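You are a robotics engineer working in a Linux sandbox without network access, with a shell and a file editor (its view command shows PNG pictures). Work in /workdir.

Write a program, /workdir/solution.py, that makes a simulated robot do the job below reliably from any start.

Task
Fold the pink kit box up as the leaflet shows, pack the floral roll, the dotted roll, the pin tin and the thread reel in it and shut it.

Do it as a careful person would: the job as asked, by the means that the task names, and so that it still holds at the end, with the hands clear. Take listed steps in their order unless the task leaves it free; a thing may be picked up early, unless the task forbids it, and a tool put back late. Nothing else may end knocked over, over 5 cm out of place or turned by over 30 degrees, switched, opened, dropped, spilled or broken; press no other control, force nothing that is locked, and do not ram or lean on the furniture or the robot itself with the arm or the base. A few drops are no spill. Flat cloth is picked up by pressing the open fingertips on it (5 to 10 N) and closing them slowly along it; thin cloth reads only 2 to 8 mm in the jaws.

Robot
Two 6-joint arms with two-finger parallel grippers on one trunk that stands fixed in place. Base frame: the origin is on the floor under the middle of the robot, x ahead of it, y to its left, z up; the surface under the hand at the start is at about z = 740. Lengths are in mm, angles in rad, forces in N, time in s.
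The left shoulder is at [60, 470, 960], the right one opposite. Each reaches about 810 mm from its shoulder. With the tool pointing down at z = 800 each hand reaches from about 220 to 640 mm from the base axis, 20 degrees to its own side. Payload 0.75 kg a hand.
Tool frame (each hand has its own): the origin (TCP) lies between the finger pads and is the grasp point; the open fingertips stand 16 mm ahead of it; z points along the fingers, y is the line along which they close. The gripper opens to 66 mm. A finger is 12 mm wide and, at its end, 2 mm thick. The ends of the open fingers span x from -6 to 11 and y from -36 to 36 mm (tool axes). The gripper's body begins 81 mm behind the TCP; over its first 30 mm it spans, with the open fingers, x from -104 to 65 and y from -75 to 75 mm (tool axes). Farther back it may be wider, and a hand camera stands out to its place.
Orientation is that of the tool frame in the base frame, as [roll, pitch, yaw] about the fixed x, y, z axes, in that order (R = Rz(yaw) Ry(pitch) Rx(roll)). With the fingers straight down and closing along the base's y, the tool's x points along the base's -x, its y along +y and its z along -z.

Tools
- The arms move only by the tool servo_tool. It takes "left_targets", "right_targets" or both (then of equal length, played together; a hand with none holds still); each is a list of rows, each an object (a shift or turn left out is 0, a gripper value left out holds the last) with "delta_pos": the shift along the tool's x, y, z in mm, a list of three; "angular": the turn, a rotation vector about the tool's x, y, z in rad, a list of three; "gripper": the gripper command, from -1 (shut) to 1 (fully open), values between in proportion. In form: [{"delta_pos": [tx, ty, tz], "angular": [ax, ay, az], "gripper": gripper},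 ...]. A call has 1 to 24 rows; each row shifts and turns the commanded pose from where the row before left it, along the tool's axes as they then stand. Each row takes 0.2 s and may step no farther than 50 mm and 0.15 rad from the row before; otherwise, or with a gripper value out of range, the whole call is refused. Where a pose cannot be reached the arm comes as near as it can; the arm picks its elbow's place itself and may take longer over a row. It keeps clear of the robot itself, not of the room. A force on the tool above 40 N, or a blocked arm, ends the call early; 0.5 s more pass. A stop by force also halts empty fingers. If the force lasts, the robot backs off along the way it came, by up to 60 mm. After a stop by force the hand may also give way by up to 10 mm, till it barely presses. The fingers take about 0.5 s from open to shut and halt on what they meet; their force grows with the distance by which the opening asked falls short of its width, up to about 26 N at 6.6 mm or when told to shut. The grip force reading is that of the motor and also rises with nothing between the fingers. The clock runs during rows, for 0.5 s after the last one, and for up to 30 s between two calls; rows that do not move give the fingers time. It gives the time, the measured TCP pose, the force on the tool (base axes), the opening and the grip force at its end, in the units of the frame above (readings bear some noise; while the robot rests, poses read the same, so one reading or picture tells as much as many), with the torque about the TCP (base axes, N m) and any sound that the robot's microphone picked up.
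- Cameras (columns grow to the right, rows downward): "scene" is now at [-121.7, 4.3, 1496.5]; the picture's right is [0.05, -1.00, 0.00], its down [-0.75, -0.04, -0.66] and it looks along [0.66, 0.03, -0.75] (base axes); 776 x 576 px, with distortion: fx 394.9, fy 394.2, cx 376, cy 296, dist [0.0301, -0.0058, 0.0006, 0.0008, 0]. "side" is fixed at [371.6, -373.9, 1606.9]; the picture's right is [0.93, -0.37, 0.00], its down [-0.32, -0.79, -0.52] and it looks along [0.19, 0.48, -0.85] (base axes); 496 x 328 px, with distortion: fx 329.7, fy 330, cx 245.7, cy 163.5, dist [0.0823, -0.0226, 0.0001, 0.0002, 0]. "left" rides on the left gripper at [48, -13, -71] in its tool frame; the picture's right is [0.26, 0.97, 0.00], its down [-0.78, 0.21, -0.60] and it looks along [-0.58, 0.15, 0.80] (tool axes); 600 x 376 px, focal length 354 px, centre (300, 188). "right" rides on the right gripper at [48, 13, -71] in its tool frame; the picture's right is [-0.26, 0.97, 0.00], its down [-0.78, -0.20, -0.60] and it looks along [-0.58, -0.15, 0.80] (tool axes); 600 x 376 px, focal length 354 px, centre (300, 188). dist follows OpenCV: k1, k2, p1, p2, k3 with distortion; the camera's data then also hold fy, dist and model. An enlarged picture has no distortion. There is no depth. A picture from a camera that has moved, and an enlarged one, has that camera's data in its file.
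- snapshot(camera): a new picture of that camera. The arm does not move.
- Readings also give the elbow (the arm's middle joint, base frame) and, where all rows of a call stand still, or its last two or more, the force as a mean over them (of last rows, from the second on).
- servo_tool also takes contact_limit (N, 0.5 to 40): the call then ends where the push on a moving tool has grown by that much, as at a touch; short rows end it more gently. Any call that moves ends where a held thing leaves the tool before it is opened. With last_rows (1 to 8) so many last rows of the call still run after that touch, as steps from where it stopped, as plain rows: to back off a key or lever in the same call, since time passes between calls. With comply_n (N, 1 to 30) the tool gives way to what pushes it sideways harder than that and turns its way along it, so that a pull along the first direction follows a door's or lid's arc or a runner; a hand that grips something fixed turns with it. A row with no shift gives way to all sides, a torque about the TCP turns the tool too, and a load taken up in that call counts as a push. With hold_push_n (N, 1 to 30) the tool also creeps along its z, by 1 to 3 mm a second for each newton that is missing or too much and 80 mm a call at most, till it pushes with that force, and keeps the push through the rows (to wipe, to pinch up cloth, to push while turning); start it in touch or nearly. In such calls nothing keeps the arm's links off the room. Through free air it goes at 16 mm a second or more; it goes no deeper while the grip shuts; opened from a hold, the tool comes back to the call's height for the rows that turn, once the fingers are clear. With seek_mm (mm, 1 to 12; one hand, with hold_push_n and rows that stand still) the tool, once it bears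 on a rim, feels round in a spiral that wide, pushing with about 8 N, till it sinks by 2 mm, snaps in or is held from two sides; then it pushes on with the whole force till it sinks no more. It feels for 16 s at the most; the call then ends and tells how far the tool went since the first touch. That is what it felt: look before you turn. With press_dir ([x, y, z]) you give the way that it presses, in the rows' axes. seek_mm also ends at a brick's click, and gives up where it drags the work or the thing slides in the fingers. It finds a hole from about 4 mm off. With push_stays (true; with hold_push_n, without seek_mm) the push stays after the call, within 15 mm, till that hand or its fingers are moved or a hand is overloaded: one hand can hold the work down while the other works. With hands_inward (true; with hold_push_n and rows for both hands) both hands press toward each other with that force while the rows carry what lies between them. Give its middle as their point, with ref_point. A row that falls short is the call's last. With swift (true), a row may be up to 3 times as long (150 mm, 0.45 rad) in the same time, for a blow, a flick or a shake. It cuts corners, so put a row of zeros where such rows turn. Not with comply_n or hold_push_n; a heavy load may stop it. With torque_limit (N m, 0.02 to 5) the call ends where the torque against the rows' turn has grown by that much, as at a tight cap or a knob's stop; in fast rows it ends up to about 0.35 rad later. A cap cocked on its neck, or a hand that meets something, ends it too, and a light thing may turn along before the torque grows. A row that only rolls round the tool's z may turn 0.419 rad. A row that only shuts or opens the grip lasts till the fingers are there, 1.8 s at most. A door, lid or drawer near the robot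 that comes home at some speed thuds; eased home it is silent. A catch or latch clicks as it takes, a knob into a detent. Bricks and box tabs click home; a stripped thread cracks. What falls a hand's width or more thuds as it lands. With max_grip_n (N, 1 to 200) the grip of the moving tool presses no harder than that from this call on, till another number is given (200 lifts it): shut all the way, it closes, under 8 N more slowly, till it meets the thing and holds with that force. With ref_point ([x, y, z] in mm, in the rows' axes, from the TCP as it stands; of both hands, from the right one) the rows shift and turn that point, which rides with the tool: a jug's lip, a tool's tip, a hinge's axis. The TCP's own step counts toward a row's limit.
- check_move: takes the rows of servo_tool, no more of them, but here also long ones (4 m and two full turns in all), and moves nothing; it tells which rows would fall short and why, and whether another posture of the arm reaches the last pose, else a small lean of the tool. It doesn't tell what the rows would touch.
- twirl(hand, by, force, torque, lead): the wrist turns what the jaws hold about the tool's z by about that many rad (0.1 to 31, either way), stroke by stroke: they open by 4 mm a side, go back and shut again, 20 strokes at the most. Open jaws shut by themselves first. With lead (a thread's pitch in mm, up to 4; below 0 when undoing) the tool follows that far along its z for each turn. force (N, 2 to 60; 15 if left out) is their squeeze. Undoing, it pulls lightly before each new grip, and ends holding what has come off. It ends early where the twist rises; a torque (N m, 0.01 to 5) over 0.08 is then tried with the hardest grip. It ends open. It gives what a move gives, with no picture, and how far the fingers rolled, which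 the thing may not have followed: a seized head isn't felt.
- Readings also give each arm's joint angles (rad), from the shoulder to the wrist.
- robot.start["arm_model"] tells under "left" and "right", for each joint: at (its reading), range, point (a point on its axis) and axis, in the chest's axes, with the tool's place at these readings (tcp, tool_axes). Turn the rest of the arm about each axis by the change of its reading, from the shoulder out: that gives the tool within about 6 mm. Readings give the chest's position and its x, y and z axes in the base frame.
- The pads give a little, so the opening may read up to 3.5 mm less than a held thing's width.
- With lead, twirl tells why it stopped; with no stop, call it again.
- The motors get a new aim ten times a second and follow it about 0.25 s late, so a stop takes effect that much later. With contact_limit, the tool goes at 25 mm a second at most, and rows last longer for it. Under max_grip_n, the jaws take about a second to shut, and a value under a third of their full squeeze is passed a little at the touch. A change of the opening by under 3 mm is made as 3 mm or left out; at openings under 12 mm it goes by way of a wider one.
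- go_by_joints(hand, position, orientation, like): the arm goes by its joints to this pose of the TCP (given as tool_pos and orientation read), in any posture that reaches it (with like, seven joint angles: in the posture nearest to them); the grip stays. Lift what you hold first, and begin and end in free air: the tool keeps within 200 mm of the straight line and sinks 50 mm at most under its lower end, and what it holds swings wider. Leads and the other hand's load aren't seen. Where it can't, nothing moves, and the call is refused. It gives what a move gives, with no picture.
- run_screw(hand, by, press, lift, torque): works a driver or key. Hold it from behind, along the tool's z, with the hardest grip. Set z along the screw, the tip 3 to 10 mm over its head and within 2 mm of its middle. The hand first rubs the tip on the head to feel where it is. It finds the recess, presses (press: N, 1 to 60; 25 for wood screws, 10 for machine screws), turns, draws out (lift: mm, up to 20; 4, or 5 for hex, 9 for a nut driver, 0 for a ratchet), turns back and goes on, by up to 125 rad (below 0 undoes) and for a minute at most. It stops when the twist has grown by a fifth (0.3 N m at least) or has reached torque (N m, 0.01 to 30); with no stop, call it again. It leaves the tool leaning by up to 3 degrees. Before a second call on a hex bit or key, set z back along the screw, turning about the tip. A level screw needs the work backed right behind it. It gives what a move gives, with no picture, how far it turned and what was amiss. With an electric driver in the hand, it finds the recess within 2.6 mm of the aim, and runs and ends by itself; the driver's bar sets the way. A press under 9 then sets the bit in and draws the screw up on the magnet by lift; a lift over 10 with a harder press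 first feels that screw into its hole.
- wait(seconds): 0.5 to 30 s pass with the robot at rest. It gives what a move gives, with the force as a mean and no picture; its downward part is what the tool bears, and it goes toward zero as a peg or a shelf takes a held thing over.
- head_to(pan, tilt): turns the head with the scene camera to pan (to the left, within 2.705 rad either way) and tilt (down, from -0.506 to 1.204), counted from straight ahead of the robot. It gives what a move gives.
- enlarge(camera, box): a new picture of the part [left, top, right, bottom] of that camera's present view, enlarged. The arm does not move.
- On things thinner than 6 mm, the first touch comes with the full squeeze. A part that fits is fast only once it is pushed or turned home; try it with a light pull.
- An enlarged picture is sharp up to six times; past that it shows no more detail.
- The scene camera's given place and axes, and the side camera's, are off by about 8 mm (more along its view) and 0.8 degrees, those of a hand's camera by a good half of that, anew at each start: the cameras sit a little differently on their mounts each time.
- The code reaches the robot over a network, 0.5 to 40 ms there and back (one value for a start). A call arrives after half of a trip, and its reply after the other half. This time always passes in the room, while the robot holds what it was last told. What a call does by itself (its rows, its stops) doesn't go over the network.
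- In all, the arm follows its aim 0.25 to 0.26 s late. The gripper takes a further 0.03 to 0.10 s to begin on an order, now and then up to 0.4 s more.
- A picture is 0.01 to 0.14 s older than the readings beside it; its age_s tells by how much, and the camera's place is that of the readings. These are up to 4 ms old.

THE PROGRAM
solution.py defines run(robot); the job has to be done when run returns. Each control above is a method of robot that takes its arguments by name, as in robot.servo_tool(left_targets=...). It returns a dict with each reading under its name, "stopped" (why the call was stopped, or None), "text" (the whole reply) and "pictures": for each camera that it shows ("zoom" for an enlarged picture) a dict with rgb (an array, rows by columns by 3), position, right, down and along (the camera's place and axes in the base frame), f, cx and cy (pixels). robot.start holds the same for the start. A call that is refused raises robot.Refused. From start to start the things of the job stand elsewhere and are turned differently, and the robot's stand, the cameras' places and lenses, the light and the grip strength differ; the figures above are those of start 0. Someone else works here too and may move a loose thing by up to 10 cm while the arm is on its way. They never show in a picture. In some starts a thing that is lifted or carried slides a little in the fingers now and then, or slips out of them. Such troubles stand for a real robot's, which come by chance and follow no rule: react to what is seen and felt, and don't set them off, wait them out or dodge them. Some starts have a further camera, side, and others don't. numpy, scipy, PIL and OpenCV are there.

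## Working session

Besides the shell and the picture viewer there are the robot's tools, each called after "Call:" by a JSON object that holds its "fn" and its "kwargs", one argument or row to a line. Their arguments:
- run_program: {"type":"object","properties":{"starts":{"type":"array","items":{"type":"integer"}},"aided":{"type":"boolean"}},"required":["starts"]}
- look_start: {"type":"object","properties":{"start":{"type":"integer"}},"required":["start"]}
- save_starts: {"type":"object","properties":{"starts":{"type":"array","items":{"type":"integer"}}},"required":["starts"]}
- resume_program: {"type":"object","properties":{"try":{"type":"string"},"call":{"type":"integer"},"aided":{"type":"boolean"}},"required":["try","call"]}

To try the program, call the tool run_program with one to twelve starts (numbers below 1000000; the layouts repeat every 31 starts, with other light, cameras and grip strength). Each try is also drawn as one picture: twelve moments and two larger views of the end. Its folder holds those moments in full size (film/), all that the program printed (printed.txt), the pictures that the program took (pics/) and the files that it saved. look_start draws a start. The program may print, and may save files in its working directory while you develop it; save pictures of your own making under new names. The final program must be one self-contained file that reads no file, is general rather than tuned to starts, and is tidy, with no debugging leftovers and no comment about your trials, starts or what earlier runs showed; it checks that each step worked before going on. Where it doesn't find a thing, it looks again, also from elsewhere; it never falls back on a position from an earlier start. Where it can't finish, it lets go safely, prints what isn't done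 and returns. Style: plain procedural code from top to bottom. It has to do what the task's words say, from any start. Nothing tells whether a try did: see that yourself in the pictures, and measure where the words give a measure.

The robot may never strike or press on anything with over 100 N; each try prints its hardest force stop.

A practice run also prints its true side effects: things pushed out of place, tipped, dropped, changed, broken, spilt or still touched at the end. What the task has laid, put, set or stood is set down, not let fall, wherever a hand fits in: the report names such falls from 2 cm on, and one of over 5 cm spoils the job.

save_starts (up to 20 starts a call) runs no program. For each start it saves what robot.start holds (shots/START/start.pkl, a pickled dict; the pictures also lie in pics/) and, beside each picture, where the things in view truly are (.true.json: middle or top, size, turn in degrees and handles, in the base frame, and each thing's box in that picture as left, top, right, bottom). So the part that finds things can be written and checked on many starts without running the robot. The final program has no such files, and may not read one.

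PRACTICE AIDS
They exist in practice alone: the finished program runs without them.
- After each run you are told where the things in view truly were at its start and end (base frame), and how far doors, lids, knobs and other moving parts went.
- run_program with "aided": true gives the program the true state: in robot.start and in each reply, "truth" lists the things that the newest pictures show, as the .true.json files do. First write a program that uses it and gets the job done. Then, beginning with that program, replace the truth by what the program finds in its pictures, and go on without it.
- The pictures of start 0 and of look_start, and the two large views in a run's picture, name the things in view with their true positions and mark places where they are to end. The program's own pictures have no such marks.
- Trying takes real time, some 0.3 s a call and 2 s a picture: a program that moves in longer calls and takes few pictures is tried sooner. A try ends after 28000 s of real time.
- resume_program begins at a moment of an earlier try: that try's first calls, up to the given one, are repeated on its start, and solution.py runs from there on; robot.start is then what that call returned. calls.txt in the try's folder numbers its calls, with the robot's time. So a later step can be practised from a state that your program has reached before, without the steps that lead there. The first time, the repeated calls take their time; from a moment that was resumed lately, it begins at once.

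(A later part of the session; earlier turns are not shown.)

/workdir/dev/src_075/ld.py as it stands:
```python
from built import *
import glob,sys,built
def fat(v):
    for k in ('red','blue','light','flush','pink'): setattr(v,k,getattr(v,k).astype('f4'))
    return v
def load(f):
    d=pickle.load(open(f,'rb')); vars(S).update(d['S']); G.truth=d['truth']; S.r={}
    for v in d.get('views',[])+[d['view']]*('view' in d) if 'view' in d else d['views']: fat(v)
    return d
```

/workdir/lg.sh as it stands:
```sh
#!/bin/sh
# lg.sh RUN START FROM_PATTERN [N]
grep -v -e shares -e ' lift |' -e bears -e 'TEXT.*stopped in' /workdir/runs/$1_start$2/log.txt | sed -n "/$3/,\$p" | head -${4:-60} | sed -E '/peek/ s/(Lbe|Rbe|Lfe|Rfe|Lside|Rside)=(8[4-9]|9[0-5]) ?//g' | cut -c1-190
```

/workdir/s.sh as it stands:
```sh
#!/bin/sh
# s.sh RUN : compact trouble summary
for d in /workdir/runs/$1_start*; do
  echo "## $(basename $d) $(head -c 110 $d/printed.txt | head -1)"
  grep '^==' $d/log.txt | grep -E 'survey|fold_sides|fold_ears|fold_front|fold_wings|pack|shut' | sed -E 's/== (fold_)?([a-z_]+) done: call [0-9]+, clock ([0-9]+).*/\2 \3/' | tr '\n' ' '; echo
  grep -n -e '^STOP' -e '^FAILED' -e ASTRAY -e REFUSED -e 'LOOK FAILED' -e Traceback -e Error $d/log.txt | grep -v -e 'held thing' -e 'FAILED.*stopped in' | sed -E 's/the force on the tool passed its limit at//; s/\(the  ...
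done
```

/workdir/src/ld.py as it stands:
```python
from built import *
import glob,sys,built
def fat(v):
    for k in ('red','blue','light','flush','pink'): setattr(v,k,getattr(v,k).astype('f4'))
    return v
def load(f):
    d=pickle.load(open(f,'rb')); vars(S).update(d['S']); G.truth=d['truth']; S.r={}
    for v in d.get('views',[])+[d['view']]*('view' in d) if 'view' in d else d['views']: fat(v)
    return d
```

Call:
{"fn": "run_program", "kwargs": {
  "starts": [47,39,32,34,35,36,37,40],
  "aided": true
}}

```text
start 47: the program ran to its end; ended at 1095 s after 560 calls; force stops 1, the hardest at 47 N; side effects: none; picture: runs/075_start47/film.png
truly, at the start (base frame, mm): pink kit box middle [422.0, 283.0, 741.0], turned 45.0 degrees; floral roll middle [492.0, 46.0, 754.0], turned 80.0 degrees; pink kit box inside top [421.0, 285.0, 743.0], turned 45.0 degrees; dotted roll middle [443.0, -94.0, 754.0], turned 2.0 degrees; pin tin middle [296.0, -81.0, 750.0], turned -90.0 degrees; thread reel middle [335.0, -6.0, 757.0], turned 179.0 degrees; pink kit box left front ear middle [407.0, 124.0, 741.0], turned to -0.0 degrees (shut 90.0, open 0.0); pink kit box left side middle [334.0, 195.0, 741.0], turned to 0.0 degrees (shut 90.0, open 0.0); pink kit box back wall middle [351.0, 353.0, 741.0], turned to -0.0 degrees (shut 90.0, open 0.0); pink kit box left back ear middle [264.0, 265.0, 741.0], turned to 0.0 degrees (shut 90.0, open 0.0); pink kit box lid middle [285.0, 420.0, 741.0], turned to 0.0 degrees (shut 90.0, open 0.0); pink kit box left lid wing middle [202.0, 341.0, 741.0], turned to 0.0 degrees (shut 90.0, open 0.0); pink kit box inner wall middle [529.0, 177.0, 741.0], turned to 0.0 degrees (shut 90.0, open 0.0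); pink kit box wall top middle [511.0, 195.0, 741.0], turned to -0.0 degrees (shut 90.0, open 0.0); pink kit box right back ear middle [439.0, 441.0, 741.0], turned to 0.0 degrees (shut 90.0, open 0.0); pink kit box front wall middle [492.0, 213.0, 741.0], turned to -0.0 degrees (shut 90.0, open 0.0)
truly, at the end (base frame, mm): pink kit box middle [390.0, 65.0, 741.0], turned -1.0 degrees; floral roll middle [446.0, 68.0, 757.0], turned -1.0 degrees; pink kit box inside top [390.0, 67.0, 743.0], turned -1.0 degrees; dotted roll middle [332.0, 69.0, 757.0], turned 0.0 degrees; pin tin middle [390.0, 50.0, 753.0], turned -1.0 degrees; thread reel middle [390.0, 110.0, 760.0], turned 179.0 degrees; pink kit box left back ear middle [315.0, 140.0, 764.0], turned to 89.4 degrees (shut 90.0, open 0.0); pink kit box back wall middle [392.0, 143.0, 764.0], turned to 87.4 degrees (shut 90.0, open 0.0); pink kit box wall top middle [389.0, -8.0, 786.0], turned to 94.7 degrees (shut 90.0, open 0.0); pink kit box left front ear middle [316.0, -7.0, 764.0], turned to 89.6 degrees (shut 90.0, open 0.0); pink kit box front wall middle [389.0, -11.0, 764.0], turned to 89.4 degrees (shut 90.0, open 0.0); pink kit box inner wall middle [389.0, -4.0, 764.0], turned to 84.3 degrees (shut 90.0, open 0.0); pink kit box lid flap middle [389.0, 0.0, 762.0], turned to 84.3 degrees (shut 90.0, open 0.0); pink kit box right back ear middle [467.0, 138.0, 764.0], turned to 89.4 degrees (shut 90.0, open 0.0); pink kit box right front ear middle [462.0, -9.0, 764.0], turned to 89.6 degrees (shut 90.0, open 0.0); pink kit box left lid wing middle [295.0, 72.0, 766.0], turned to 96.1 degrees (shut 90.0, open 0.0)
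truly, parts that move: pink kit box left front ear turns from 90 (shut) to 0 (open) degrees: -0 at the start, -14.1 to 136 on the way, 89.6 at the end; pink kit box left side turns from 90 (shut) to 0 (open) degrees: 0 at the start, 0 to 141.2 on the way, 89.8 at the end; pink kit box back wall turns from 90 (shut) to 0 (open) degrees: -0 at the start, -0.4 to 90.6 on the way, 87.4 at the end; pink kit box left back ear turns from 90 (shut) to 0 (open) degrees: 0 at the start, -14.1 to 153.3 on the way, 89.4 at the end; pink kit box lid turns from 90 (shut) to 0 (open) degrees: 0 at the start, -0.1 to 95.2 on the way, 95.2 at the end; pink kit box left lid wing turns from 90 (shut) to 0 (open) degrees: 0 at the start, 0 to 162.5 on the way, 96.1 at the end; pink kit box inner wall turns from 90 (shut) to 0 (open) degrees: 0 at the start, 0 to 111.1 on the way, 84.3 at the end; pink kit box wall top turns from 90 (shut) to 0 (open) degrees: -0 at the start, -0 to 94.9 on the way, 94.7 at the end
The box is folded, packed and shut.

start 39: the program ran to its end; ended at 748 s after 381 calls; force stops 1, the hardest at 49 N; side effects: kit box lid is still touched; kit box does not stay where it was left; picture: runs/075_start39/film.png
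truly, at the start (base frame, mm): pink kit box middle [320.0, 413.0, 741.0], turned 18.0 degrees; floral roll middle [435.0, 94.0, 754.0], turned 66.0 degrees; pink kit box inside top [320.0, 415.0, 743.0], turned 18.0 degrees; dotted roll middle [485.0, -51.0, 754.0], turned -147.0 degrees; pin tin middle [325.0, -7.0, 750.0], turned -87.0 degrees; thread reel middle [321.0, 75.0, 757.0], turned 166.0 degrees; pink kit box front wall middle [350.0, 319.0, 741.0], turned to -0.0 degrees (shut 90.0, open 0.0); pink kit box wall top middle [358.0, 294.0, 741.0], turned to -0.0 degrees (shut 90.0, open 0.0); pink kit box inner wall middle [366.0, 270.0, 741.0], turned to 0.0 degrees (shut 90.0, open 0.0); pink kit box right front ear middle [469.0, 354.0, 741.0], turned to -0.0 degrees (shut 90.0, open 0.0); pink kit box right side middle [439.0, 451.0, 741.0], turned to 0.0 degrees (shut 90.0, open 0.0); pink kit box left front ear middle [233.0, 279.0, 741.0], turned to -0.0 degrees (shut 90.0, open 0.0); pink kit box left side middle [202.0, 376.0, 741.0], turned to 0.0 degrees (shut 90.0, open 0.0); pink kit box back wall middle [290.0, 508.0, 741.0], turned to -0.0 degrees (shut 90.0, open 0.0); pink kit box right back ear middle [409.0, 545.0, 741.0], turned to 0.0 degrees (shut 90.0, open 0.0); pink kit box left back ear middle [172.0, 470.0, 741.0], turned to 0.0 degrees (shut 90.0, open 0.0)
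truly, at the end (base frame, mm): pink kit box middle [511.0, 520.0, 978.0], turned 89.0 degrees; floral roll middle [570.0, -207.0, 754.0], turned -1.0 degrees; pink kit box inside top [509.0, 518.0, 979.0], turned 89.0 degrees; dotted roll middle [487.0, -205.0, 754.0], turned 178.0 degrees; pin tin middle [326.0, -240.0, 750.0], turned 3.0 degrees; thread reel middle [307.0, -162.0, 757.0], turned -165.0 degrees; pink kit box left lid wing middle [314.0, 450.0, 892.0], turned to 31.1 degrees (shut 90.0, open 0.0); pink kit box lid middle [318.0, 516.0, 983.0], turned to -2.2 degrees (shut 90.0, open 0.0); pink kit box left back ear middle [437.0, 457.0, 928.0], turned to 88.0 degrees (shut 90.0, open 0.0); pink kit box lid flap middle [228.0, 517.0, 983.0], turned to 0.1 degrees (shut 90.0, open 0.0); pink kit box back wall middle [412.0, 516.0, 982.0], turned to -1.9 degrees (shut 90.0, open 0.0); pink kit box left side middle [511.0, 447.0, 904.0], turned to 89.8 degrees (shut 90.0, open 0.0); pink kit box right back ear middle [440.0, 537.0, 1057.0], turned to 89.7 degrees (shut 90.0, open 0.0); pink kit box right lid wing middle [316.0, 576.0, 1080.0], turned to 0.1 degrees (shut 90.0, open 0.0); pink kit box left front ear middle [585.0, 466.0, 925.0], turned to 89.6 degrees (shut 90.0, open 0.0); pink kit box right side middle [513.0, 553.0, 1076.0], turned to 91.6 degrees (shut 90.0, open 0.0)
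truly, parts that move: pink kit box front wall turns from 90 (shut) to 0 (open) degrees: -0 at the start, -0.1 to 91.6 on the way, 89.4 at the end; pink kit box wall top turns from 90 (shut) to 0 (open) degrees: -0 at the start, -0 to 94.9 on the way, 93.4 at the end; pink kit box inner wall turns from 90 (shut) to 0 (open) degrees: 0 at the start, 0 to 113.6 on the way, 85.7 at the end; pink kit box right front ear turns from 90 (shut) to 0 (open) degrees: -0 at the start, -12.7 to 149.8 on the way, 89.6 at the end; pink kit box right side turns from 90 (shut) to 0 (open) degrees: 0 at the start, 0 to 140.5 on the way, 91.6 at the end; pink kit box left front ear turns from 90 (shut) to 0 (open) degrees: -0 at the start, -10.5 to 148.1 on the way, 89.6 at the end; pink kit box left side turns from 90 (shut) to 0 (open) degrees: 0 at the start, 0 to 139.4 on the way, 89.8 at the end; pink kit box back wall turns from 90 (shut) to 0 (open) degrees: -0 at the start, -2.4 to 0.2 on the way, -1.9 at the end
Gave up, as the box could not be made out. Not done: folding the lid's wings and flap, packing the things, shutting the lid.

start 32: the program ran to its end; ended at 1022 s after 508 calls; force stops 0; side effects: none; picture: runs/075_start32/film.png
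truly, at the start (base frame, mm): pink kit box middle [367.0, 251.0, 741.0], turned -10.0 degrees; floral roll middle [446.0, -67.0, 754.0], turned -73.0 degrees; pink kit box inside top [367.0, 253.0, 743.0], turned -10.0 degrees; dotted roll middle [370.0, -201.0, 754.0], turned 104.0 degrees; pin tin middle [260.0, -169.0, 750.0], turned -126.0 degrees; thread reel middle [338.0, -105.0, 757.0], turned 168.0 degrees; pink kit box front wall middle [350.0, 153.0, 741.0], turned to -0.0 degrees (shut 90.0, open 0.0); pink kit box wall top middle [346.0, 128.0, 741.0], turned to -0.0 degrees (shut 90.0, open 0.0); pink kit box inner wall middle [341.0, 103.0, 741.0], turned to 0.0 degrees (shut 90.0, open 0.0); pink kit box right side middle [489.0, 230.0, 741.0], turned to 0.0 degrees (shut 90.0, open 0.0); pink kit box right front ear middle [472.0, 130.0, 741.0], turned to -0.0 degrees (shut 90.0, open 0.0); pink kit box left side middle [245.0, 272.0, 741.0], turned to 0.0 degrees (shut 90.0, open 0.0); pink kit box left front ear middle [227.0, 172.0, 741.0], turned to -0.0 degrees (shut 90.0, open 0.0); pink kit box back wall middle [384.0, 349.0, 741.0], turned to -0.0 degrees (shut 90.0, open 0.0); pink kit box right back ear middle [506.0, 327.0, 741.0], turned to 0.0 degrees (shut 90.0, open 0.0); pink kit box left back ear middle [262.0, 369.0, 741.0], turned to 0.0 degrees (shut 90.0, open 0.0)
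truly, at the end (base frame, mm): pink kit box middle [383.0, 45.0, 741.0], turned -3.0 degrees; floral roll middle [436.0, 47.0, 757.0], turned -2.0 degrees; pink kit box inside top [383.0, 47.0, 743.0], turned -3.0 degrees; dotted roll middle [325.0, 50.0, 757.0], turned 177.0 degrees; pin tin middle [382.0, 28.0, 753.0], turned 175.0 degrees; thread reel middle [383.0, 87.0, 760.0], turned -104.0 degrees; pink kit box wall top middle [379.0, -28.0, 786.0], turned to 94.1 degrees (shut 90.0, open 0.0); pink kit box left front ear middle [306.0, -25.0, 764.0], turned to 89.6 degrees (shut 90.0, open 0.0); pink kit box front wall middle [379.0, -32.0, 764.0], turned to 89.4 degrees (shut 90.0, open 0.0); pink kit box inner wall middle [380.0, -25.0, 764.0], turned to 85.1 degrees (shut 90.0, open 0.0); pink kit box left back ear middle [310.0, 122.0, 764.0], turned to 89.4 degrees (shut 90.0, open 0.0); pink kit box lid flap middle [380.0, -20.0, 762.0], turned to 84.2 degrees (shut 90.0, open 0.0); pink kit box back wall middle [386.0, 123.0, 764.0], turned to 87.4 degrees (shut 90.0, open 0.0); pink kit box right front ear middle [452.0, -32.0, 763.0], turned to 89.6 degrees (shut 90.0, open 0.0); pink kit box right back ear middle [462.0, 115.0, 763.0], turned to 89.5 degrees (shut 90.0, open 0.0); pink kit box left side middle [281.0, 50.0, 764.0], turned to 89.8 degrees (shut 90.0, open 0.0)
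truly, parts that move: pink kit box front wall turns from 90 (shut) to 0 (open) degrees: -0 at the start, -0.1 to 91.2 on the way, 89.4 at the end; pink kit box wall top turns from 90 (shut) to 0 (open) degrees: -0 at the start, -0 to 94.9 on the way, 94.1 at the end; pink kit box inner wall turns from 90 (shut) to 0 (open) degrees: 0 at the start, 0 to 111.4 on the way, 85.1 at the end; pink kit box right side turns from 90 (shut) to 0 (open) degrees: 0 at the start, 0 to 141.1 on the way, 91.6 at the end; pink kit box right front ear turns from 90 (shut) to 0 (open) degrees: -0 at the start, -14 to 154.3 on the way, 89.6 at the end; pink kit box left side turns from 90 (shut) to 0 (open) degrees: 0 at the start, 0 to 137.5 on the way, 89.8 at the end; pink kit box left front ear turns from 90 (shut) to 0 (open) degrees: -0 at the start, -6.3 to 142.1 on the way, 89.6 at the end; pink kit box back wall turns from 90 (shut) to 0 (open) degrees: -0 at the start, -0.4 to 90.6 on the way, 87.4 at the end
The box is folded, packed and shut.

start 34: the program ran to its end; ended at 1037 s after 519 calls; force stops 0; side effects: none; picture: runs/075_start34/film.png
truly, at the start (base frame, mm): pink kit box middle [360.0, 324.0, 741.0], turned 35.0 degrees; floral roll middle [445.0, -17.0, 754.0], turned -75.0 degrees; pink kit box inside top [359.0, 325.0, 743.0], turned 35.0 degrees; dotted roll middle [451.0, -133.0, 754.0], turned 59.0 degrees; pin tin middle [262.0, -133.0, 750.0], turned -83.0 degrees; thread reel middle [307.0, -37.0, 757.0], turned -148.0 degrees; pink kit box right side middle [461.0, 395.0, 741.0], turned to 0.0 degrees (shut 90.0, open 0.0); pink kit box right front ear middle [520.0, 312.0, 741.0], turned to -0.0 degrees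 (shut 90.0, open 0.0); pink kit box right back ear middle [404.0, 476.0, 741.0], turned to 0.0 degrees (shut 90.0, open 0.0); pink kit box front wall middle [417.0, 243.0, 741.0], turned to -0.0 degrees (shut 90.0, open 0.0); pink kit box back wall middle [302.0, 404.0, 741.0], turned to -0.0 degrees (shut 90.0, open 0.0); pink kit box wall top middle [432.0, 221.0, 741.0], turned to -0.0 degrees (shut 90.0, open 0.0); pink kit box inner wall middle [447.0, 201.0, 741.0], turned to 0.0 degrees (shut 90.0, open 0.0); pink kit box right lid wing middle [339.0, 550.0, 741.0], turned to 0.0 degrees (shut 90.0, open 0.0); pink kit box left side middle [259.0, 252.0, 741.0], turned to 0.0 degrees (shut 90.0, open 0.0); pink kit box lid middle [248.0, 481.0, 741.0], turned to -0.0 degrees (shut 90.0, open 0.0)
truly, at the end (base frame, mm): pink kit box middle [384.0, 59.0, 742.0], turned 1.0 degrees; floral roll middle [442.0, 68.0, 757.0], turned 1.0 degrees; pink kit box inside top [384.0, 61.0, 743.0], turned 1.0 degrees; dotted roll middle [326.0, 60.0, 757.0], turned -178.0 degrees; pin tin middle [386.0, 43.0, 753.0], turned 1.0 degrees; thread reel middle [385.0, 104.0, 760.0], turned -145.0 degrees; pink kit box left back ear middle [307.0, 131.0, 764.0], turned to 89.4 degrees (shut 90.0, open 0.0); pink kit box wall top middle [386.0, -15.0, 786.0], turned to 94.9 degrees (shut 90.0, open 0.0); pink kit box left front ear middle [313.0, -16.0, 764.0], turned to 89.6 degrees (shut 90.0, open 0.0); pink kit box back wall middle [383.0, 136.0, 764.0], turned to 87.3 degrees (shut 90.0, open 0.0); pink kit box front wall middle [386.0, -18.0, 764.0], turned to 89.4 degrees (shut 90.0, open 0.0); pink kit box inner wall middle [386.0, -11.0, 764.0], turned to 84.2 degrees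 (shut 90.0, open 0.0); pink kit box lid flap middle [386.0, -6.0, 766.0], turned to 86.0 degrees (shut 90.0, open 0.0); pink kit box right back ear middle [458.0, 134.0, 764.0], turned to 89.4 degrees (shut 90.0, open 0.0); pink kit box right front ear middle [459.0, -13.0, 764.0], turned to 89.6 degrees (shut 90.0, open 0.0); pink kit box lid middle [384.0, 66.0, 785.0], turned to 93.6 degrees (shut 90.0, open 0.0)
truly, parts that move: pink kit box right side turns from 90 (shut) to 0 (open) degrees: 0 at the start, 0 to 139.4 on the way, 90.7 at the end; pink kit box right front ear turns from 90 (shut) to 0 (open) degrees: -0 at the start, -10.3 to 147.1 on the way, 89.6 at the end; pink kit box right back ear turns from 90 (shut) to 0 (open) degrees: 0 at the start, -10.3 to 152.1 on the way, 89.4 at the end; pink kit box front wall turns from 90 (shut) to 0 (open) degrees: -0 at the start, -0.1 to 90.7 on the way, 89.4 at the end; pink kit box back wall turns from 90 (shut) to 0 (open) degrees: -0 at the start, -0.2 to 90.7 on the way, 87.3 at the end; pink kit box wall top turns from 90 (shut) to 0 (open) degrees: -0 at the start, -0 to 95 on the way, 94.9 at the end; pink kit box inner wall turns from 90 (shut) to 0 (open) degrees: 0 at the start, 0 to 111.6 on the way, 84.2 at the end; pink kit box right lid wing turns from 90 (shut) to 0 (open) degrees: 0 at the start, 0 to 169.6 on the way, 101.5 at the end
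The box is folded, packed and shut.

start 35: the program ran to its end; ended at 1025 s after 502 calls; force stops 0; side effects: none; picture: runs/075_start35/film.png
truly, at the start (base frame, mm): pink kit box middle [506.0, 218.0, 741.0], turned 0.0 degrees; floral roll middle [567.0, -110.0, 754.0], turned 72.0 degrees; pink kit box inside top [506.0, 220.0, 743.0], turned 0.0 degrees; dotted roll middle [536.0, -186.0, 754.0], turned 96.0 degrees; pin tin middle [434.0, -146.0, 750.0], turned -99.0 degrees; thread reel middle [371.0, -64.0, 757.0], turned -149.0 degrees; pink kit box left front ear middle [383.0, 116.0, 741.0], turned to -0.0 degrees (shut 90.0, open 0.0); pink kit box left side middle [382.0, 217.0, 741.0], turned to 0.0 degrees (shut 90.0, open 0.0); pink kit box wall top middle [508.0, 93.0, 741.0], turned to -0.0 degrees (shut 90.0, open 0.0); pink kit box front wall middle [507.0, 119.0, 741.0], turned to -0.0 degrees (shut 90.0, open 0.0); pink kit box inner wall middle [508.0, 68.0, 741.0], turned to 0.0 degrees (shut 90.0, open 0.0); pink kit box left back ear middle [382.0, 316.0, 741.0], turned to 0.0 degrees (shut 90.0, open 0.0); pink kit box back wall middle [506.0, 318.0, 741.0], turned to -0.0 degrees (shut 90.0, open 0.0); pink kit box right front ear middle [631.0, 118.0, 741.0], turned to -0.0 degrees (shut 90.0, open 0.0); pink kit box left lid wing middle [391.0, 414.0, 741.0], turned to 0.0 degrees (shut 90.0, open 0.0); pink kit box right side middle [631.0, 219.0, 741.0], turned to 0.0 degrees (shut 90.0, open 0.0)
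truly, at the end (base frame, mm): pink kit box middle [388.0, 61.0, 741.0], turned -2.0 degrees; floral roll middle [445.0, 65.0, 757.0], turned 179.0 degrees; pink kit box inside top [388.0, 62.0, 743.0], turned -2.0 degrees; dotted roll middle [331.0, 63.0, 757.0], turned 179.0 degrees; pin tin middle [388.0, 46.0, 753.0], turned -1.0 degrees; thread reel middle [390.0, 106.0, 760.0], turned -150.0 degrees; pink kit box left back ear middle [314.0, 136.0, 764.0], turned to 89.4 degrees (shut 90.0, open 0.0); pink kit box back wall middle [390.0, 138.0, 764.0], turned to 87.4 degrees (shut 90.0, open 0.0); pink kit box wall top middle [386.0, -13.0, 786.0], turned to 94.9 degrees (shut 90.0, open 0.0); pink kit box left front ear middle [313.0, -10.0, 764.0], turned to 89.6 degrees (shut 90.0, open 0.0); pink kit box front wall middle [386.0, -16.0, 764.0], turned to 89.4 degrees (shut 90.0, open 0.0); pink kit box inner wall middle [386.0, -9.0, 764.0], turned to 84.2 degrees (shut 90.0, open 0.0); pink kit box lid flap middle [386.0, -4.0, 762.0], turned to 84.4 degrees (shut 90.0, open 0.0); pink kit box right back ear middle [466.0, 132.0, 764.0], turned to 89.4 degrees (shut 90.0, open 0.0); pink kit box right front ear middle [459.0, -15.0, 764.0], turned to 89.6 degrees (shut 90.0, open 0.0); pink kit box left lid wing middle [293.0, 68.0, 766.0], turned to 95.7 degrees (shut 90.0, open 0.0)
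truly, parts that move: pink kit box left front ear turns from 90 (shut) to 0 (open) degrees: -0 at the start, -13.1 to 135.7 on the way, 89.6 at the end; pink kit box left side turns from 90 (shut) to 0 (open) degrees: 0 at the start, 0 to 140.7 on the way, 89.8 at the end; pink kit box wall top turns from 90 (shut) to 0 (open) degrees: -0 at the start, -0 to 95 on the way, 94.9 at the end; pink kit box front wall turns from 90 (shut) to 0 (open) degrees: -0 at the start, -0.1 to 90.9 on the way, 89.4 at the end; pink kit box inner wall turns from 90 (shut) to 0 (open) degrees: 0 at the start, 0 to 112.8 on the way, 84.2 at the end; pink kit box left back ear turns from 90 (shut) to 0 (open) degrees: 0 at the start, -13.1 to 149.6 on the way, 89.4 at the end; pink kit box back wall turns from 90 (shut) to 0 (open) degrees: -0 at the start, -0.5 to 90.6 on the way, 87.4 at the end; pink kit box right front ear turns from 90 (shut) to 0 (open) degrees: -0 at the start, -18.5 to 140.7 on the way, 89.6 at the end
The box is folded, packed and shut.

start 36: the program ran to its end; ended at 447 s after 229 calls; force stops 1, the hardest at 49 N; side effects: none; picture: runs/075_start36/film.png
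truly, at the start (base frame, mm): pink kit box middle [313.0, 300.0, 741.0], turned -81.0 degrees; floral roll middle [422.0, 34.0, 754.0], turned 33.0 degrees; pink kit box inside top [314.0, 300.0, 743.0], turned -81.0 degrees; dotted roll middle [392.0, -101.0, 754.0], turned 8.0 degrees; pin tin middle [288.0, -53.0, 750.0], turned -113.0 degrees; thread reel middle [277.0, 33.0, 757.0], turned -157.0 degrees; pink kit box left side middle [293.0, 422.0, 741.0], turned to 0.0 degrees (shut 90.0, open 0.0); pink kit box back wall middle [411.0, 316.0, 741.0], turned to -0.0 degrees (shut 90.0, open 0.0); pink kit box front wall middle [215.0, 284.0, 741.0], turned to -0.0 degrees (shut 90.0, open 0.0); pink kit box left back ear middle [390.0, 438.0, 741.0], turned to 0.0 degrees (shut 90.0, open 0.0); pink kit box left front ear middle [192.0, 406.0, 741.0], turned to -0.0 degrees (shut 90.0, open 0.0); pink kit box wall top middle [189.0, 279.0, 741.0], turned to -0.0 degrees (shut 90.0, open 0.0); pink kit box inner wall middle [164.0, 275.0, 741.0], turned to -0.0 degrees (shut 90.0, open 0.0); pink kit box right side middle [333.0, 177.0, 741.0], turned to 0.0 degrees (shut 90.0, open 0.0); pink kit box right back ear middle [430.0, 193.0, 741.0], turned to 0.0 degrees (shut 90.0, open 0.0); pink kit box lid middle [503.0, 331.0, 741.0], turned to 0.0 degrees (shut 90.0, open 0.0)
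truly, at the end (base frame, mm): pink kit box middle [396.0, 62.0, 742.0], turned -1.0 degrees; floral roll middle [406.0, -262.0, 754.0], turned 1.0 degrees; pink kit box inside top [396.0, 64.0, 743.0], turned -1.0 degrees; dotted roll middle [488.0, -202.0, 754.0], turned -1.0 degrees; pin tin middle [287.0, -240.0, 750.0], turned 0.0 degrees; thread reel middle [288.0, -159.0, 757.0], turned -127.0 degrees; pink kit box lid flap middle [399.0, 345.0, 742.0], turned to 0.0 degrees (shut 90.0, open 0.0); pink kit box left lid wing middle [284.0, 260.0, 742.0], turned to 0.0 degrees (shut 90.0, open 0.0); pink kit box lid middle [398.0, 256.0, 741.0], turned to 0.2 degrees (shut 90.0, open 0.0); pink kit box inner wall middle [395.0, -88.0, 742.0], turned to 0.0 degrees (shut 90.0, open 0.0); pink kit box left back ear middle [277.0, 162.0, 754.0], turned to 0.0 degrees (shut 90.0, open 0.0); pink kit box right lid wing middle [512.0, 258.0, 742.0], turned to 0.0 degrees (shut 90.0, open 0.0); pink kit box wall top middle [395.0, -63.0, 742.0], turned to 0.0 degrees (shut 90.0, open 0.0); pink kit box left front ear middle [274.0, -38.0, 753.0], turned to -2.8 degrees (shut 90.0, open 0.0); pink kit box back wall middle [397.0, 162.0, 742.0], turned to -0.2 degrees (shut 90.0, open 0.0); pink kit box front wall middle [395.0, -37.0, 742.0], turned to 0.1 degrees (shut 90.0, open 0.0)
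truly, parts that move: pink kit box left side turns from 90 (shut) to 0 (open) degrees: 0 at the start, 0 to 87.3 on the way, 34.3 at the end; pink kit box back wall turns from 90 (shut) to 0 (open) degrees: -0 at the start, -0.5 to 0.4 on the way, -0.2 at the end; pink kit box front wall turns from 90 (shut) to 0 (open) degrees: -0 at the start, -0 to 0.1 on the way, 0.1 at the end; pink kit box left back ear turns from 90 (shut) to 0 (open) degrees: 0 at the start, 0 to 0 on the way, 0 at the end; pink kit box left front ear turns from 90 (shut) to 0 (open) degrees: -0 at the start, -26.1 to -0 on the way, -2.8 at the end; pink kit box wall top turns from 90 (shut) to 0 (open) degrees: -0 at the start, -0 to -0 on the way, 0 at the end; pink kit box inner wall turns from 90 (shut) to 0 (open) degrees: -0 at the start, -0 to -0 on the way, 0 at the end; pink kit box right side turns from 90 (shut) to 0 (open) degrees: 0 at the start, 0 to 138.5 on the way, 72.3 at the end
Gave up, as the left back ear would not stay in. Not done: turning the ears in, folding the front wall, folding the lid's wings and flap, packing the things, shutting the lid.

start 37: the program ran to its end; ended at 425 s after 218 calls; force stops 0; side effects: none; picture: runs/075_start37/film.png
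truly, at the start (base frame, mm): pink kit box middle [337.0, 288.0, 741.0], turned -66.0 degrees; floral roll middle [377.0, 52.0, 754.0], turned 144.0 degrees; pink kit box inside top [339.0, 288.0, 743.0], turned -66.0 degrees; dotted roll middle [492.0, -29.0, 754.0], turned -15.0 degrees; pin tin middle [269.0, -93.0, 750.0], turned -95.0 degrees; thread reel middle [270.0, 18.0, 757.0], turned 170.0 degrees; pink kit box back wall middle [428.0, 328.0, 741.0], turned to -0.0 degrees (shut 90.0, open 0.0); pink kit box right front ear middle [295.0, 133.0, 741.0], turned to -0.0 degrees (shut 90.0, open 0.0); pink kit box right side middle [388.0, 174.0, 741.0], turned to 0.0 degrees (shut 90.0, open 0.0); pink kit box right back ear middle [478.0, 215.0, 741.0], turned to 0.0 degrees (shut 90.0, open 0.0); pink kit box front wall middle [247.0, 247.0, 741.0], turned to -0.0 degrees (shut 90.0, open 0.0); pink kit box left side middle [287.0, 401.0, 741.0], turned to 0.0 degrees (shut 90.0, open 0.0); pink kit box wall top middle [223.0, 237.0, 741.0], turned to -0.0 degrees (shut 90.0, open 0.0); pink kit box left back ear middle [377.0, 441.0, 741.0], turned to 0.0 degrees (shut 90.0, open 0.0); pink kit box lid middle [514.0, 366.0, 741.0], turned to 0.0 degrees (shut 90.0, open 0.0); pink kit box inner wall middle [200.0, 226.0, 741.0], turned to 0.0 degrees (shut 90.0, open 0.0)
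truly, at the end (base frame, mm): pink kit box middle [404.0, 60.0, 742.0], turned -1.0 degrees; floral roll middle [491.0, -206.0, 754.0], turned 179.0 degrees; pink kit box inside top [404.0, 62.0, 743.0], turned -1.0 degrees; dotted roll middle [571.0, -206.0, 754.0], turned -1.0 degrees; pin tin middle [352.0, -240.0, 750.0], turned 1.0 degrees; thread reel middle [292.0, -177.0, 757.0], turned -159.0 degrees; pink kit box lid flap middle [408.0, 343.0, 741.0], turned to 0.0 degrees (shut 90.0, open 0.0); pink kit box left lid wing middle [293.0, 258.0, 742.0], turned to 0.0 degrees (shut 90.0, open 0.0); pink kit box lid middle [407.0, 253.0, 741.0], turned to 0.1 degrees (shut 90.0, open 0.0); pink kit box inner wall middle [401.0, -91.0, 742.0], turned to 0.0 degrees (shut 90.0, open 0.0); pink kit box left back ear middle [285.0, 161.0, 755.0], turned to 0.0 degrees (shut 90.0, open 0.0); pink kit box right lid wing middle [521.0, 254.0, 742.0], turned to 0.0 degrees (shut 90.0, open 0.0); pink kit box wall top middle [401.0, -65.0, 742.0], turned to 0.0 degrees (shut 90.0, open 0.0); pink kit box left front ear middle [281.0, -40.0, 753.0], turned to -2.7 degrees (shut 90.0, open 0.0); pink kit box back wall middle [405.0, 159.0, 742.0], turned to -0.2 degrees (shut 90.0, open 0.0); pink kit box front wall middle [402.0, -39.0, 742.0], turned to 0.2 degrees (shut 90.0, open 0.0)
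truly, parts that move: pink kit box back wall turns from 90 (shut) to 0 (open) degrees: -0 at the start, -0.2 to 0.1 on the way, -0.2 at the end; pink kit box right front ear turns from 90 (shut) to 0 (open) degrees: -0 at the start, -22.1 to -0 on the way, -7.3 at the end; pink kit box right side turns from 90 (shut) to 0 (open) degrees: 0 at the start, 0 to 143.9 on the way, 84.6 at the end; pink kit box right back ear turns from 90 (shut) to 0 (open) degrees: 0 at the start, -22.1 to 0 on the way, -7.3 at the end; pink kit box front wall turns from 90 (shut) to 0 (open) degrees: -0 at the start, -0 to 0.2 on the way, 0.2 at the end; pink kit box left side turns from 90 (shut) to 0 (open) degrees: 0 at the start, 0 to 80.3 on the way, 35.1 at the end; pink kit box wall top turns from 90 (shut) to 0 (open) degrees: -0 at the start, -0 to -0 on the way, 0 at the end; pink kit box left back ear turns from 90 (shut) to 0 (open) degrees: 0 at the start, 0 to 0 on the way, 0 at the end
Gave up, as the left back ear would not stay in. Not done: turning the ears in, folding the front wall, folding the lid's wings and flap, packing the things, shutting the lid.

start 40: the program ran to its end; ended at 1047 s after 533 calls; force stops 0; side effects: none; picture: runs/075_start40/film.png
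truly, at the start (base frame, mm): pink kit box middle [508.0, 176.0, 741.0], turned 8.0 degrees; floral roll middle [560.0, -101.0, 754.0], turned -148.0 degrees; pink kit box inside top [508.0, 178.0, 743.0], turned 8.0 degrees; dotted roll middle [489.0, -249.0, 754.0], turned 28.0 degrees; pin tin middle [390.0, -250.0, 750.0], turned -112.0 degrees; thread reel middle [392.0, -118.0, 757.0], turned 177.0 degrees; pink kit box left front ear middle [400.0, 58.0, 741.0], turned to -0.0 degrees (shut 90.0, open 0.0); pink kit box left side middle [385.0, 158.0, 741.0], turned to 0.0 degrees (shut 90.0, open 0.0); pink kit box left back ear middle [371.0, 256.0, 741.0], turned to 0.0 degrees (shut 90.0, open 0.0); pink kit box front wall middle [522.0, 78.0, 741.0], turned to -0.0 degrees (shut 90.0, open 0.0); pink kit box wall top middle [526.0, 53.0, 741.0], turned to -0.0 degrees (shut 90.0, open 0.0); pink kit box inner wall middle [530.0, 27.0, 741.0], turned to 0.0 degrees (shut 90.0, open 0.0); pink kit box back wall middle [494.0, 275.0, 741.0], turned to -0.0 degrees (shut 90.0, open 0.0); pink kit box left lid wing middle [367.0, 354.0, 741.0], turned to 0.0 degrees (shut 90.0, open 0.0)
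truly, at the end (base frame, mm): pink kit box middle [398.0, 71.0, 741.0], turned 2.0 degrees; floral roll middle [451.0, 81.0, 757.0], turned -177.0 degrees; pink kit box inside top [398.0, 73.0, 743.0], turned 2.0 degrees; dotted roll middle [338.0, 74.0, 757.0], turned -178.0 degrees; pin tin middle [397.0, 57.0, 753.0], turned 2.0 degrees; thread reel middle [396.0, 115.0, 760.0], turned 179.0 degrees; pink kit box left back ear middle [319.0, 142.0, 764.0], turned to 89.4 degrees (shut 90.0, open 0.0); pink kit box back wall middle [395.0, 149.0, 764.0], turned to 87.4 degrees (shut 90.0, open 0.0); pink kit box left front ear middle [327.0, -5.0, 764.0], turned to 89.6 degrees (shut 90.0, open 0.0); pink kit box wall top middle [400.0, -2.0, 786.0], turned to 94.7 degrees (shut 90.0, open 0.0); pink kit box front wall middle [400.0, -6.0, 764.0], turned to 89.4 degrees (shut 90.0, open 0.0); pink kit box right back ear middle [471.0, 147.0, 763.0], turned to 89.5 degrees (shut 90.0, open 0.0); pink kit box inner wall middle [400.0, 2.0, 764.0], turned to 84.3 degrees (shut 90.0, open 0.0); pink kit box lid flap middle [400.0, 6.0, 762.0], turned to 84.3 degrees (shut 90.0, open 0.0); pink kit box left lid wing middle [303.0, 73.0, 766.0], turned to 99.2 degrees (shut 90.0, open 0.0); pink kit box lid middle [397.0, 78.0, 783.0], turned to 95.2 degrees (shut 90.0, open 0.0)
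truly, parts that move: pink kit box left front ear turns from 90 (shut) to 0 (open) degrees: -0 at the start, -2.2 to 157.9 on the way, 89.6 at the end; pink kit box left side turns from 90 (shut) to 0 (open) degrees: 0 at the start, 0 to 135.4 on the way, 89.8 at the end; pink kit box left back ear turns from 90 (shut) to 0 (open) degrees: 0 at the start, -2.1 to 149.9 on the way, 89.4 at the end; pink kit box front wall turns from 90 (shut) to 0 (open) degrees: -0 at the start, -0.1 to 92.9 on the way, 89.4 at the end; pink kit box wall top turns from 90 (shut) to 0 (open) degrees: -0 at the start, -0 to 94.9 on the way, 94.7 at the end; pink kit box inner wall turns from 90 (shut) to 0 (open) degrees: 0 at the start, 0 to 111.8 on the way, 84.3 at the end; pink kit box back wall turns from 90 (shut) to 0 (open) degrees: -0 at the start, -0.8 to 90.6 on the way, 87.4 at the end; pink kit box left lid wing turns from 90 (shut) to 0 (open) degrees: 0 at the start, 0 to 166.8 on the way, 99.2 at the end
The box is folded, packed and shut.
```

```bash
cd /workdir; ./s.sh 075; echo; ./lg.sh 075 37 'survey done' 200 | grep -v -e found -e 'grip ' -e 'let go' -e '^shift' -e TEXT | cut -c1-120 | head -60
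```

```text
## 075_start32 The box is folded, packed and shut.
survey 84 sides 362 ears 533 front 653 wings 847 pack 935 shut_lid 1022 
## 075_start34 The box is folded, packed and shut.
survey 81 sides 370 ears 541 front 654 wings 862 pack 950 shut_lid 1037 
## 075_start35 The box is folded, packed and shut.
survey 80 sides 337 ears 508 front 627 wings 842 pack 936 shut_lid 1025 
## 075_start36 Gave up, as the left back ear would not stay in. Not done: turning the ears in, folding the front wall, foldin
survey 89 sides 360 
69:STOP stopped in row 2 (left hand):  49 N 
124:FAILED slide_box no card between the fingers
147:STOP the arm fell short
148:FAILED fold_ear the arm fell short
153:ASTRAY right [254.1   5.4 830.3] [253.5   5.2 805.1]
154:FAILED fold_ear the arm did not follow
158:ASTRAY right [254.2   4.9 831.3] [253.5   5.3 805.1]
159:FAILED fold_ear the arm did not follow
## 075_start37 Gave up, as the left back ear would not stay in. Not done: turning the ears in, folding the front wall, foldin
survey 84 sides 333 
136:FAILED fold_ear no card between the fingers
141:ASTRAY right [254.4   0.8 826.2] [255.2   1.9 805.1]
142:FAILED fold_ear the arm did not follow
147:ASTRAY right [255.4   1.6 826.4] [255.2   1.9 805.1]
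148:FAILED fold_ear the arm did not follow
152:ASTRAY right [254.5   2.3 826.6] [255.2   2.  805.1]
153:FAILED fold_ear the arm did not follow
## 075_start39 Gave up, as the box could not be made out. Not done: folding the lid's wings and flap, packing the things, shu
survey 80 sides 409 ears 579 front 692 
241:STOP stopped in row 2 (left hand):  49 N 
245:LOOK FAILED 0
248:LOOK FAILED 1
251:LOOK FAILED 2
## 075_start40 The box is folded, packed and shut.
survey 83 sides 336 ears 504 front 624 wings 834 pack 960 shut_lid 1047 
272:FAILED shift the floral roll is not between the fingers
## 075_start47 The box is folded, packed and shut.
survey 80 sides 399 ears 568 front 688 wings 922 pack 1008 shut_lid 1095 
134:FAILED shift the floral roll is not between the fingers
201:STOP stopped in row 2 (right hand):  47 N 

== survey done: call 45, clock 84, real 119 | 
stroke right side from 0 goal 137 cost 1.2 at 0
   grazing -2.6
   bite 58.6 | t-2.8 w58.5 g8 l10 z25 I(-0.7 -0.1) foot -1.7
   top 52.8 | t15.6 w48.0 g0 l4 z21 I(-0.6 -0.6) foot -1.7
     peek c54 Rside=2
  c57 t106 box 331 292 -65.8 (-5 +1 +0) Rside=3(2)
stroke right side from 3 goal 137 cost 1.3 at -1
   bite 58.5 | t-2.7 w61.8 g5 l6 z27 I(-3.6 -0.2) foot -1.6
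STOP stopped in row 13 (left hand): the held thing left the tool; the commanded pose is now the measured one
   top 53.8 | t42.7 w40.2 g0 l9 z18 I(0.2 -0.4) foot -1.6
     peek c69 Rside=20
  c73 t130 box 324 307 -66.9 (-5 +2 +0) Rside=19(20)
stroke right side from 19 goal 137 cost 1.2 at 0
   bite 56.9 | t-2.5 w58.2 g7 l4 z27 I(-3.0 -0.4) foot -1.2
   top 47.8 | t43.0 w41.5 g5 l8 z20 I(2.3 -0.4) foot -1.2
     peek c80 Rside=81
  c83 t147 box 324 308 -67.0 (-4 +1 +0) Rside=39(39)
stroke right side from 39 goal 137 cost 1.3 at 0
   bite 57.1 | t-2.5 w53.8 g3 l2 z31 I(-1.4 -0.3) foot -1.2
   top 18.7 | t43.2 w14.5 g7 l5 z23 I(-0.4 -0.4) foot -1.2
     peek c91 Rbe=-22 Rfe=-22 Rside=144
  c95 t178 box 322 309 -67.2 (-5 +1 +1) Rside=84(85) Rfe=0(-7!) Rbe=0(-7!)
== side1 done: call 95, clock 178, real 304 | Rside=84
effort 1.216722165361924 2.6941626056290775
stroke left side from 0 goal 137 cost 1.3 at 0
   grazing -2.3
   bite 58.6 | t-2.1 w57.5 g8 l2 z26 I(-1.2 -0.3) foot -0.6
   top 52.3 | t42.7 w39.0 g0 l5 z20 I(-1.4 -1.2) foot -0.6
     peek c105 Lside=20 
  c108 t200 box 322 308 -67.2 (-5 +1 +1) Lside=22(20)
stroke left side from 22 goal 137 cost 1.3 at 0
   bite 58.2 | t-1.6 w54.8 g5 l3 z25 I(1.9 -0.4) foot -0.2
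   top 45.9 | t44.2 w43.2 g8 l9 z25 I(2.4 -1.1) foot -0.2
     peek c115 Lfe=-21 Lside=80 
  c118 t216 box 323 307 -67.2 (-5 +1 +1) Lside=75(75) Lfe=0(-18!)
== side2 done: call 118, clock 216, real 382 | Lside=75 Rside=84
slide cost 4.3 right side 0 -20 -1 17 [361.6 183.4  -0.6] [400.  60.   0.]
   card 2.0 [ 0.5  1.5 -0. ]
  c170 t328 box 402 60 -0.2 (-2 +0 +1) Lside=90(41!) Rside=83(85) Rfe=0(-7!) Rbe=0(-7!)
== fold_sides done: call 171, clock 333, real 630 | Lside=90 Rside=83
  c175 t340 box 403 61 -0.2 (-1 +1 +1) Lside=90(41!) Lfe=0(-4!) Rfe=0(-7!)
  c178 t344 box 402 61 -0.3 (-2 +1 +1) Lside=91(41!) Lfe=0(-4!) Rfe=0(-7!)
  c181 t348 box 402 60 -0.3 (-2 +0 +1) Lside=92(41!) Lfe=0(-4!) Rfe=0(-7!)
  c185 t354 box 402 60 -0.3 (-2 +0 +1) Lside=91(41!) Lfe=0(-4!) Rfe=0(-7!) Rbe=0(-7!)
clamp left side cost 0.9 24 -1
   card 0.0 [-1.1  0.2 -0.6]
FAILED fold_ear no card between the fingers
  c194 t374 box 402 60 -0.4 (-2 +0 +1) Lside=55 Lbe=0(0)
clamp left side cost 12.6 24 -1
ASTRAY right [254.4   0.8 826.2] [255.2   1.9 805.1]
FAILED fold_ear the arm did not follow
  c202 t391 box 402 60 -0.4 (-2 +0 +1) Lside=55 Lbe=0(0)
clamp left side cost 12.6 24 -1
ASTRAY right [255.4   1.6 826.4] [255.2   1.9 805.1]
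FAILED fold_ear the arm did not follow
  c210 t408 box 402 60 -0.4 (-2 +0 +1) Lside=55 Lbe=0(0)
clamp left side cost 12.6 24 -1
ASTRAY right [254.5   2.3 826.6] [255.2   2.  805.1]
FAILED fold_ear the arm did not follow
```

```bash
cd /workdir; ls runs/075_start37/pics | grep png | sed -n '1,200p' | tr '\n' ' ' | cut -c1-900; ls runs/075_start37/film; python3 - <<'E'
import pickle,sys,numpy as np,glob
sys.path.insert(0,'/workdir/src')
from ld import *
d=load(glob.glob('/workdir/runs/075_start37/look*_118.pkl')[0])
ims=[]
for v in d['views']:
    im=np.dstack([v.light,v.light-np.clip(v.flush,0,99),v.light-np.clip(v.flush,0,99)]).clip(0,255)*1.6
    ims.append(cv2.resize(im.clip(0,255).astype('uint8'),(600,376)))
cv2.imwrite('/workdir/m.png',np.hstack(ims)[:,:,::-1])
E
```

```text
000_left.png 000_right.png 000_scene.png 000_side.png 006_scene.png 007_zoom.png 008_zoom.png 011_zoom.png 012_left.png 014_zoom.png 015_left.png 019_zoom.png 020_left.png 022_zoom.png 023_left.png 029_zoom.png 030_left.png 033_zoom.png 034_left.png 041_zoom.png 042_right.png 046_zoom.png 047_right.png 050_zoom.png 051_right.png 053_zoom.png 054_right.png 067_zoom.png 069_zoom.png 070_left.png 085_zoom.png 089_zoom.png 090_left.png 098_zoom.png 101_zoom.png 102_left.png 112_zoom.png 115_zoom.png 116_left.png 128_zoom.png 130_zoom.png 131_left.png 139_zoom.png 142_zoom.png 143_left.png 144_zoom.png 147_zoom.png 156_zoom.png 159_zoom.png 168_zoom.png 170_zoom.png 180_zoom.png 182_zoom.png 191_zoom.png 192_zoom.png 201_zoom.png 202_left.png 207_zoom.png 208_right.png 210_zoom.png 211_right.png 213_zoom.png 214_right.png 217_zoom.png 218_right.png 228_zoom.png 237_zoom.png 246_zoom.png 255_z
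00_0s.png
01_24s.png
02_46s.png
03_75s.png
04_100s.png
05_129s.png
06_155s.png
07_202s.png
08_241s.png
09_302s.png
10_359s.png
11_425s.png
```

View /workdir/m.png

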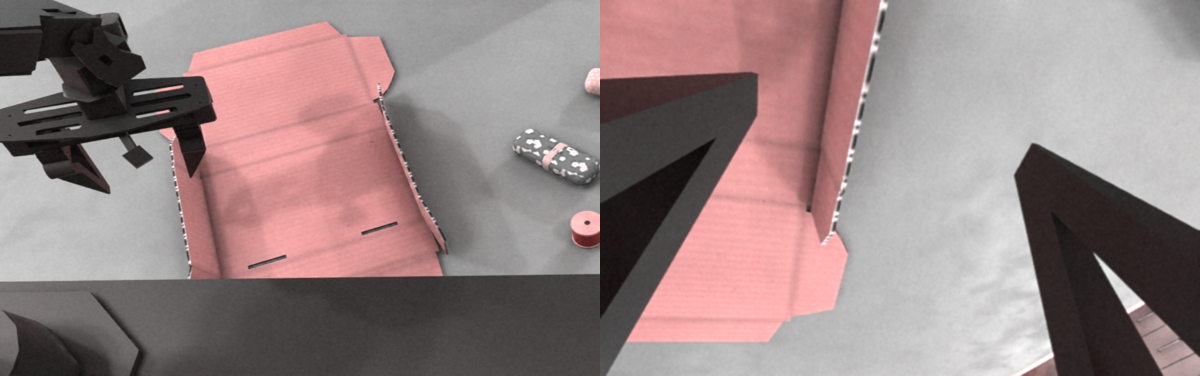

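```bash
cd /workdir; sed -n '232,253p' runs/075_start39/log.txt | grep -v -e shares -e 'TEXT.*stop' | cut -c1-130; sed -n '64,74p' runs/075_start36/log.txt | grep -v -e shares -e TEXT| cut -c1-130; sed -n '196,204p' runs/075_start47/log.txt | grep -v -e shares -e TEXT| cut -c1-130; sed -n '357,372p' runs/075_start39/calls.txt | tr '\n' ';'; ls runs/075_start39/pics | grep png | tail -14 | tr '\n' ' '
```

```text
  c356 t717 box 404 62 1.4 (-1 +2 +0) Lwg=7(7)
stroke left lid wing from 7 goal 137 cost 1.4 at -1
   bears 20
   bite 51.4 | t-1.4 w48.8 g6 l3 z37 I(1.5 -0.3) foot 0.5
   lift | t17.4 w46.8 g13 l9 z31 I(1.5 -0.7) foot 0.5
   top 42.8 | t43.3 w41.2 g9 l9 z36 I(1.9 -1.1) foot 0.5
     peek c365 Lbe=88 Lfe=90 Lwg=67 Lside=90 Rbe=90 Rside=92
STOP stopped in row 2 (left hand): the force on the tool passed its limit at 49 N (the readings are from after the stop); the comm
FAILED stroke stopped in row 2 (left hand): the force on the tool passed its limit at 49 N (the readings are from after the stop);
LOOK FAILED 0
LOOK FAILED 1
LOOK FAILED 2
   lift | t16.5 w54.1 g14 l9 z34 I(0.5 -0.2) foot 0.5
   top 51.3 | t43.0 w49.8 g10 l9 z36 I(0.3 -0.2) foot 0.5
     peek c103 Lfe=-6 Lside=57 Rside=82
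STOP stopped in row 2 (left hand): the force on the tool passed its limit at 49 N (the readings are from after the stop); the comm
FAILED stroke stopped in row 2 (left hand): the force on the tool passed its limit at 49 N (the readings are from after the stop);
  c111 t204 box 311 309 -81.1 (+1 +2 -0) Lside=23(25)
stroke left side from 23 goal 137 cost 1.2 at 0
   lift | t16.3 w54.4 g13 l15 z31 I(1.4 -0.4) foot 1.4
   top 54.4 | t25.7 w53.4 g10 l13 z32 I(1.1 -0.4) foot 1.4
     peek c289 inner=22 Lbe=91 Lfe=80 Lside=78 Rbe=86 Rfe=86 Rside=83 top=14
STOP stopped in row 2 (right hand): the force on the tool passed its limit at 47 N (the readings are from after the stop); the com
FAILED stroke stopped in row 2 (right hand): the force on the tool passed its limit at 47 N (the readings are from after the stop)
357 719.7 s servo_tool;358 721.2 s servo_tool;359 722.5 s servo_tool;360 723.9 s servo_tool;361 725.6 s servo_tool;362 727.5 s servo_tool;363 729.0 s servo_tool;364 731.3 s servo_tool;365 731.3 s enlarge;366 732.1 s servo_tool;367 733.3 s go_by_joints;368 734.0 s go_by_joints;369 735.4 s servo_tool;370 736.5 s servo_tool;371 738.0 s servo_tool;372 738.0 s enlarge;387_zoom.png 398_zoom.png 400_zoom.png 401_left.png 410_zoom.png 417_zoom.png 418_left.png 419_zoom.png 420_zoom.png 421_left.png 423_zoom.png 424_zoom.png 425_left.png 426_zoom.png 
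```

```bash
cd /workdir; ./lg.sh 075 36 'side1 done' 200 | grep -v -e found -e 'grip ' -e 'let go' -e '^shift' -e TEXT -e bite | cut -c1-120 | sed -n '9,24p'; grep -h -E "side[12] done|fold_sides done|fold_ears done" runs/07[45]*/log.txt | sed -E 's/: call.*\|//; s/== //' | grep ears | tr '\n' ';'
```

```text
  c111 t204 box 311 309 -81.1 (+1 +2 -0) Lside=23(25)
stroke left side from 23 goal 137 cost 1.2 at 0
   top 45.1 | t43.0 w39.9 g8 l6 z30 I(1.4 -0.3) foot 0.5
     peek c118 Lfe=-26 Rside=81
  c121 t222 box 311 309 -81.1 (+1 +1 -0) Lside=77(77) Lfe=-0(-22!)
== side2 done: call 121, clock 222, real 392 | Lside=77 Rside=80
slide cost 4.3 left side 0 0 -1 20 [357.9 177.8  -0.7] [400.  60.   0.]
   card 0.0 [-1.4  0.7 -1.4]
FAILED slide_box no card between the fingers
  c173 t327 box 313 312 -82.8 (+1 +2 +0) Lside=40(34!) Rside=72(81!)
slide cost 5.9 right side 45 -20 -1 35 [367.7 226.3  -0.5] [400.  60.   0.]
   card 2.0 [-1.1  1.2 -0.7]
  c185 t355 box 400 63 -0.4 (+4 +1 +1) Rside=72(72)
== fold_sides done: call 186, clock 360, real 632 | Lside=35 Rside=72
  c190 t367 box 398 62 -0.6 (+2 +0 +0)
  c193 t372 box 400 64 -0.4 (+4 +2 +1)
fold_ears done Lside=73 Lfe=78 Lbe=93 Rside=79 Rfe=88 Rbe=90;fold_ears done Lside=75 Lfe=87 Lbe=93 Rside=78 Rfe=86 Rbe=90;fold_ears done Lside=77 Lfe=81 Lbe=95 Rside=79 Rfe=85 Rbe=92;fold_ears done Lside=77 Lfe=84 Lbe=81 Rside=79 Rfe=88 Rbe=92;fold_ears done Lside=73 Lfe=84 Lbe=87 Rside=82 Rfe=84 Rbe=87;fold_ears done Lside=79 Lfe=81 Lbe=90 Rside=80 Rfe=81 Rbe=88;fold_ears done Lside=78 Lfe=84 Lbe=93 Rside=78 Rfe=91 Rbe=90;fold_ears done Lside=78 Lfe=86 Lbe=95 Rside=78 Rfe=86 Rbe=91;fold_ears done Lside=77 Lfe=80 Lbe=89 Rside=80 Rfe=83 Rbe=85;fold_ears done Lside=77 Lfe=87 Lbe=88 Rside=79 Rfe=87 Rbe=90;fold_ears done Lside=70 Lfe=93 Lbe=90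 Rside=79 Rfe=83 Rbe=89;fold_ears done Lside=77 Lfe=79 Lbe=92 Rside=83 Rfe=85 Rbe=86;
```

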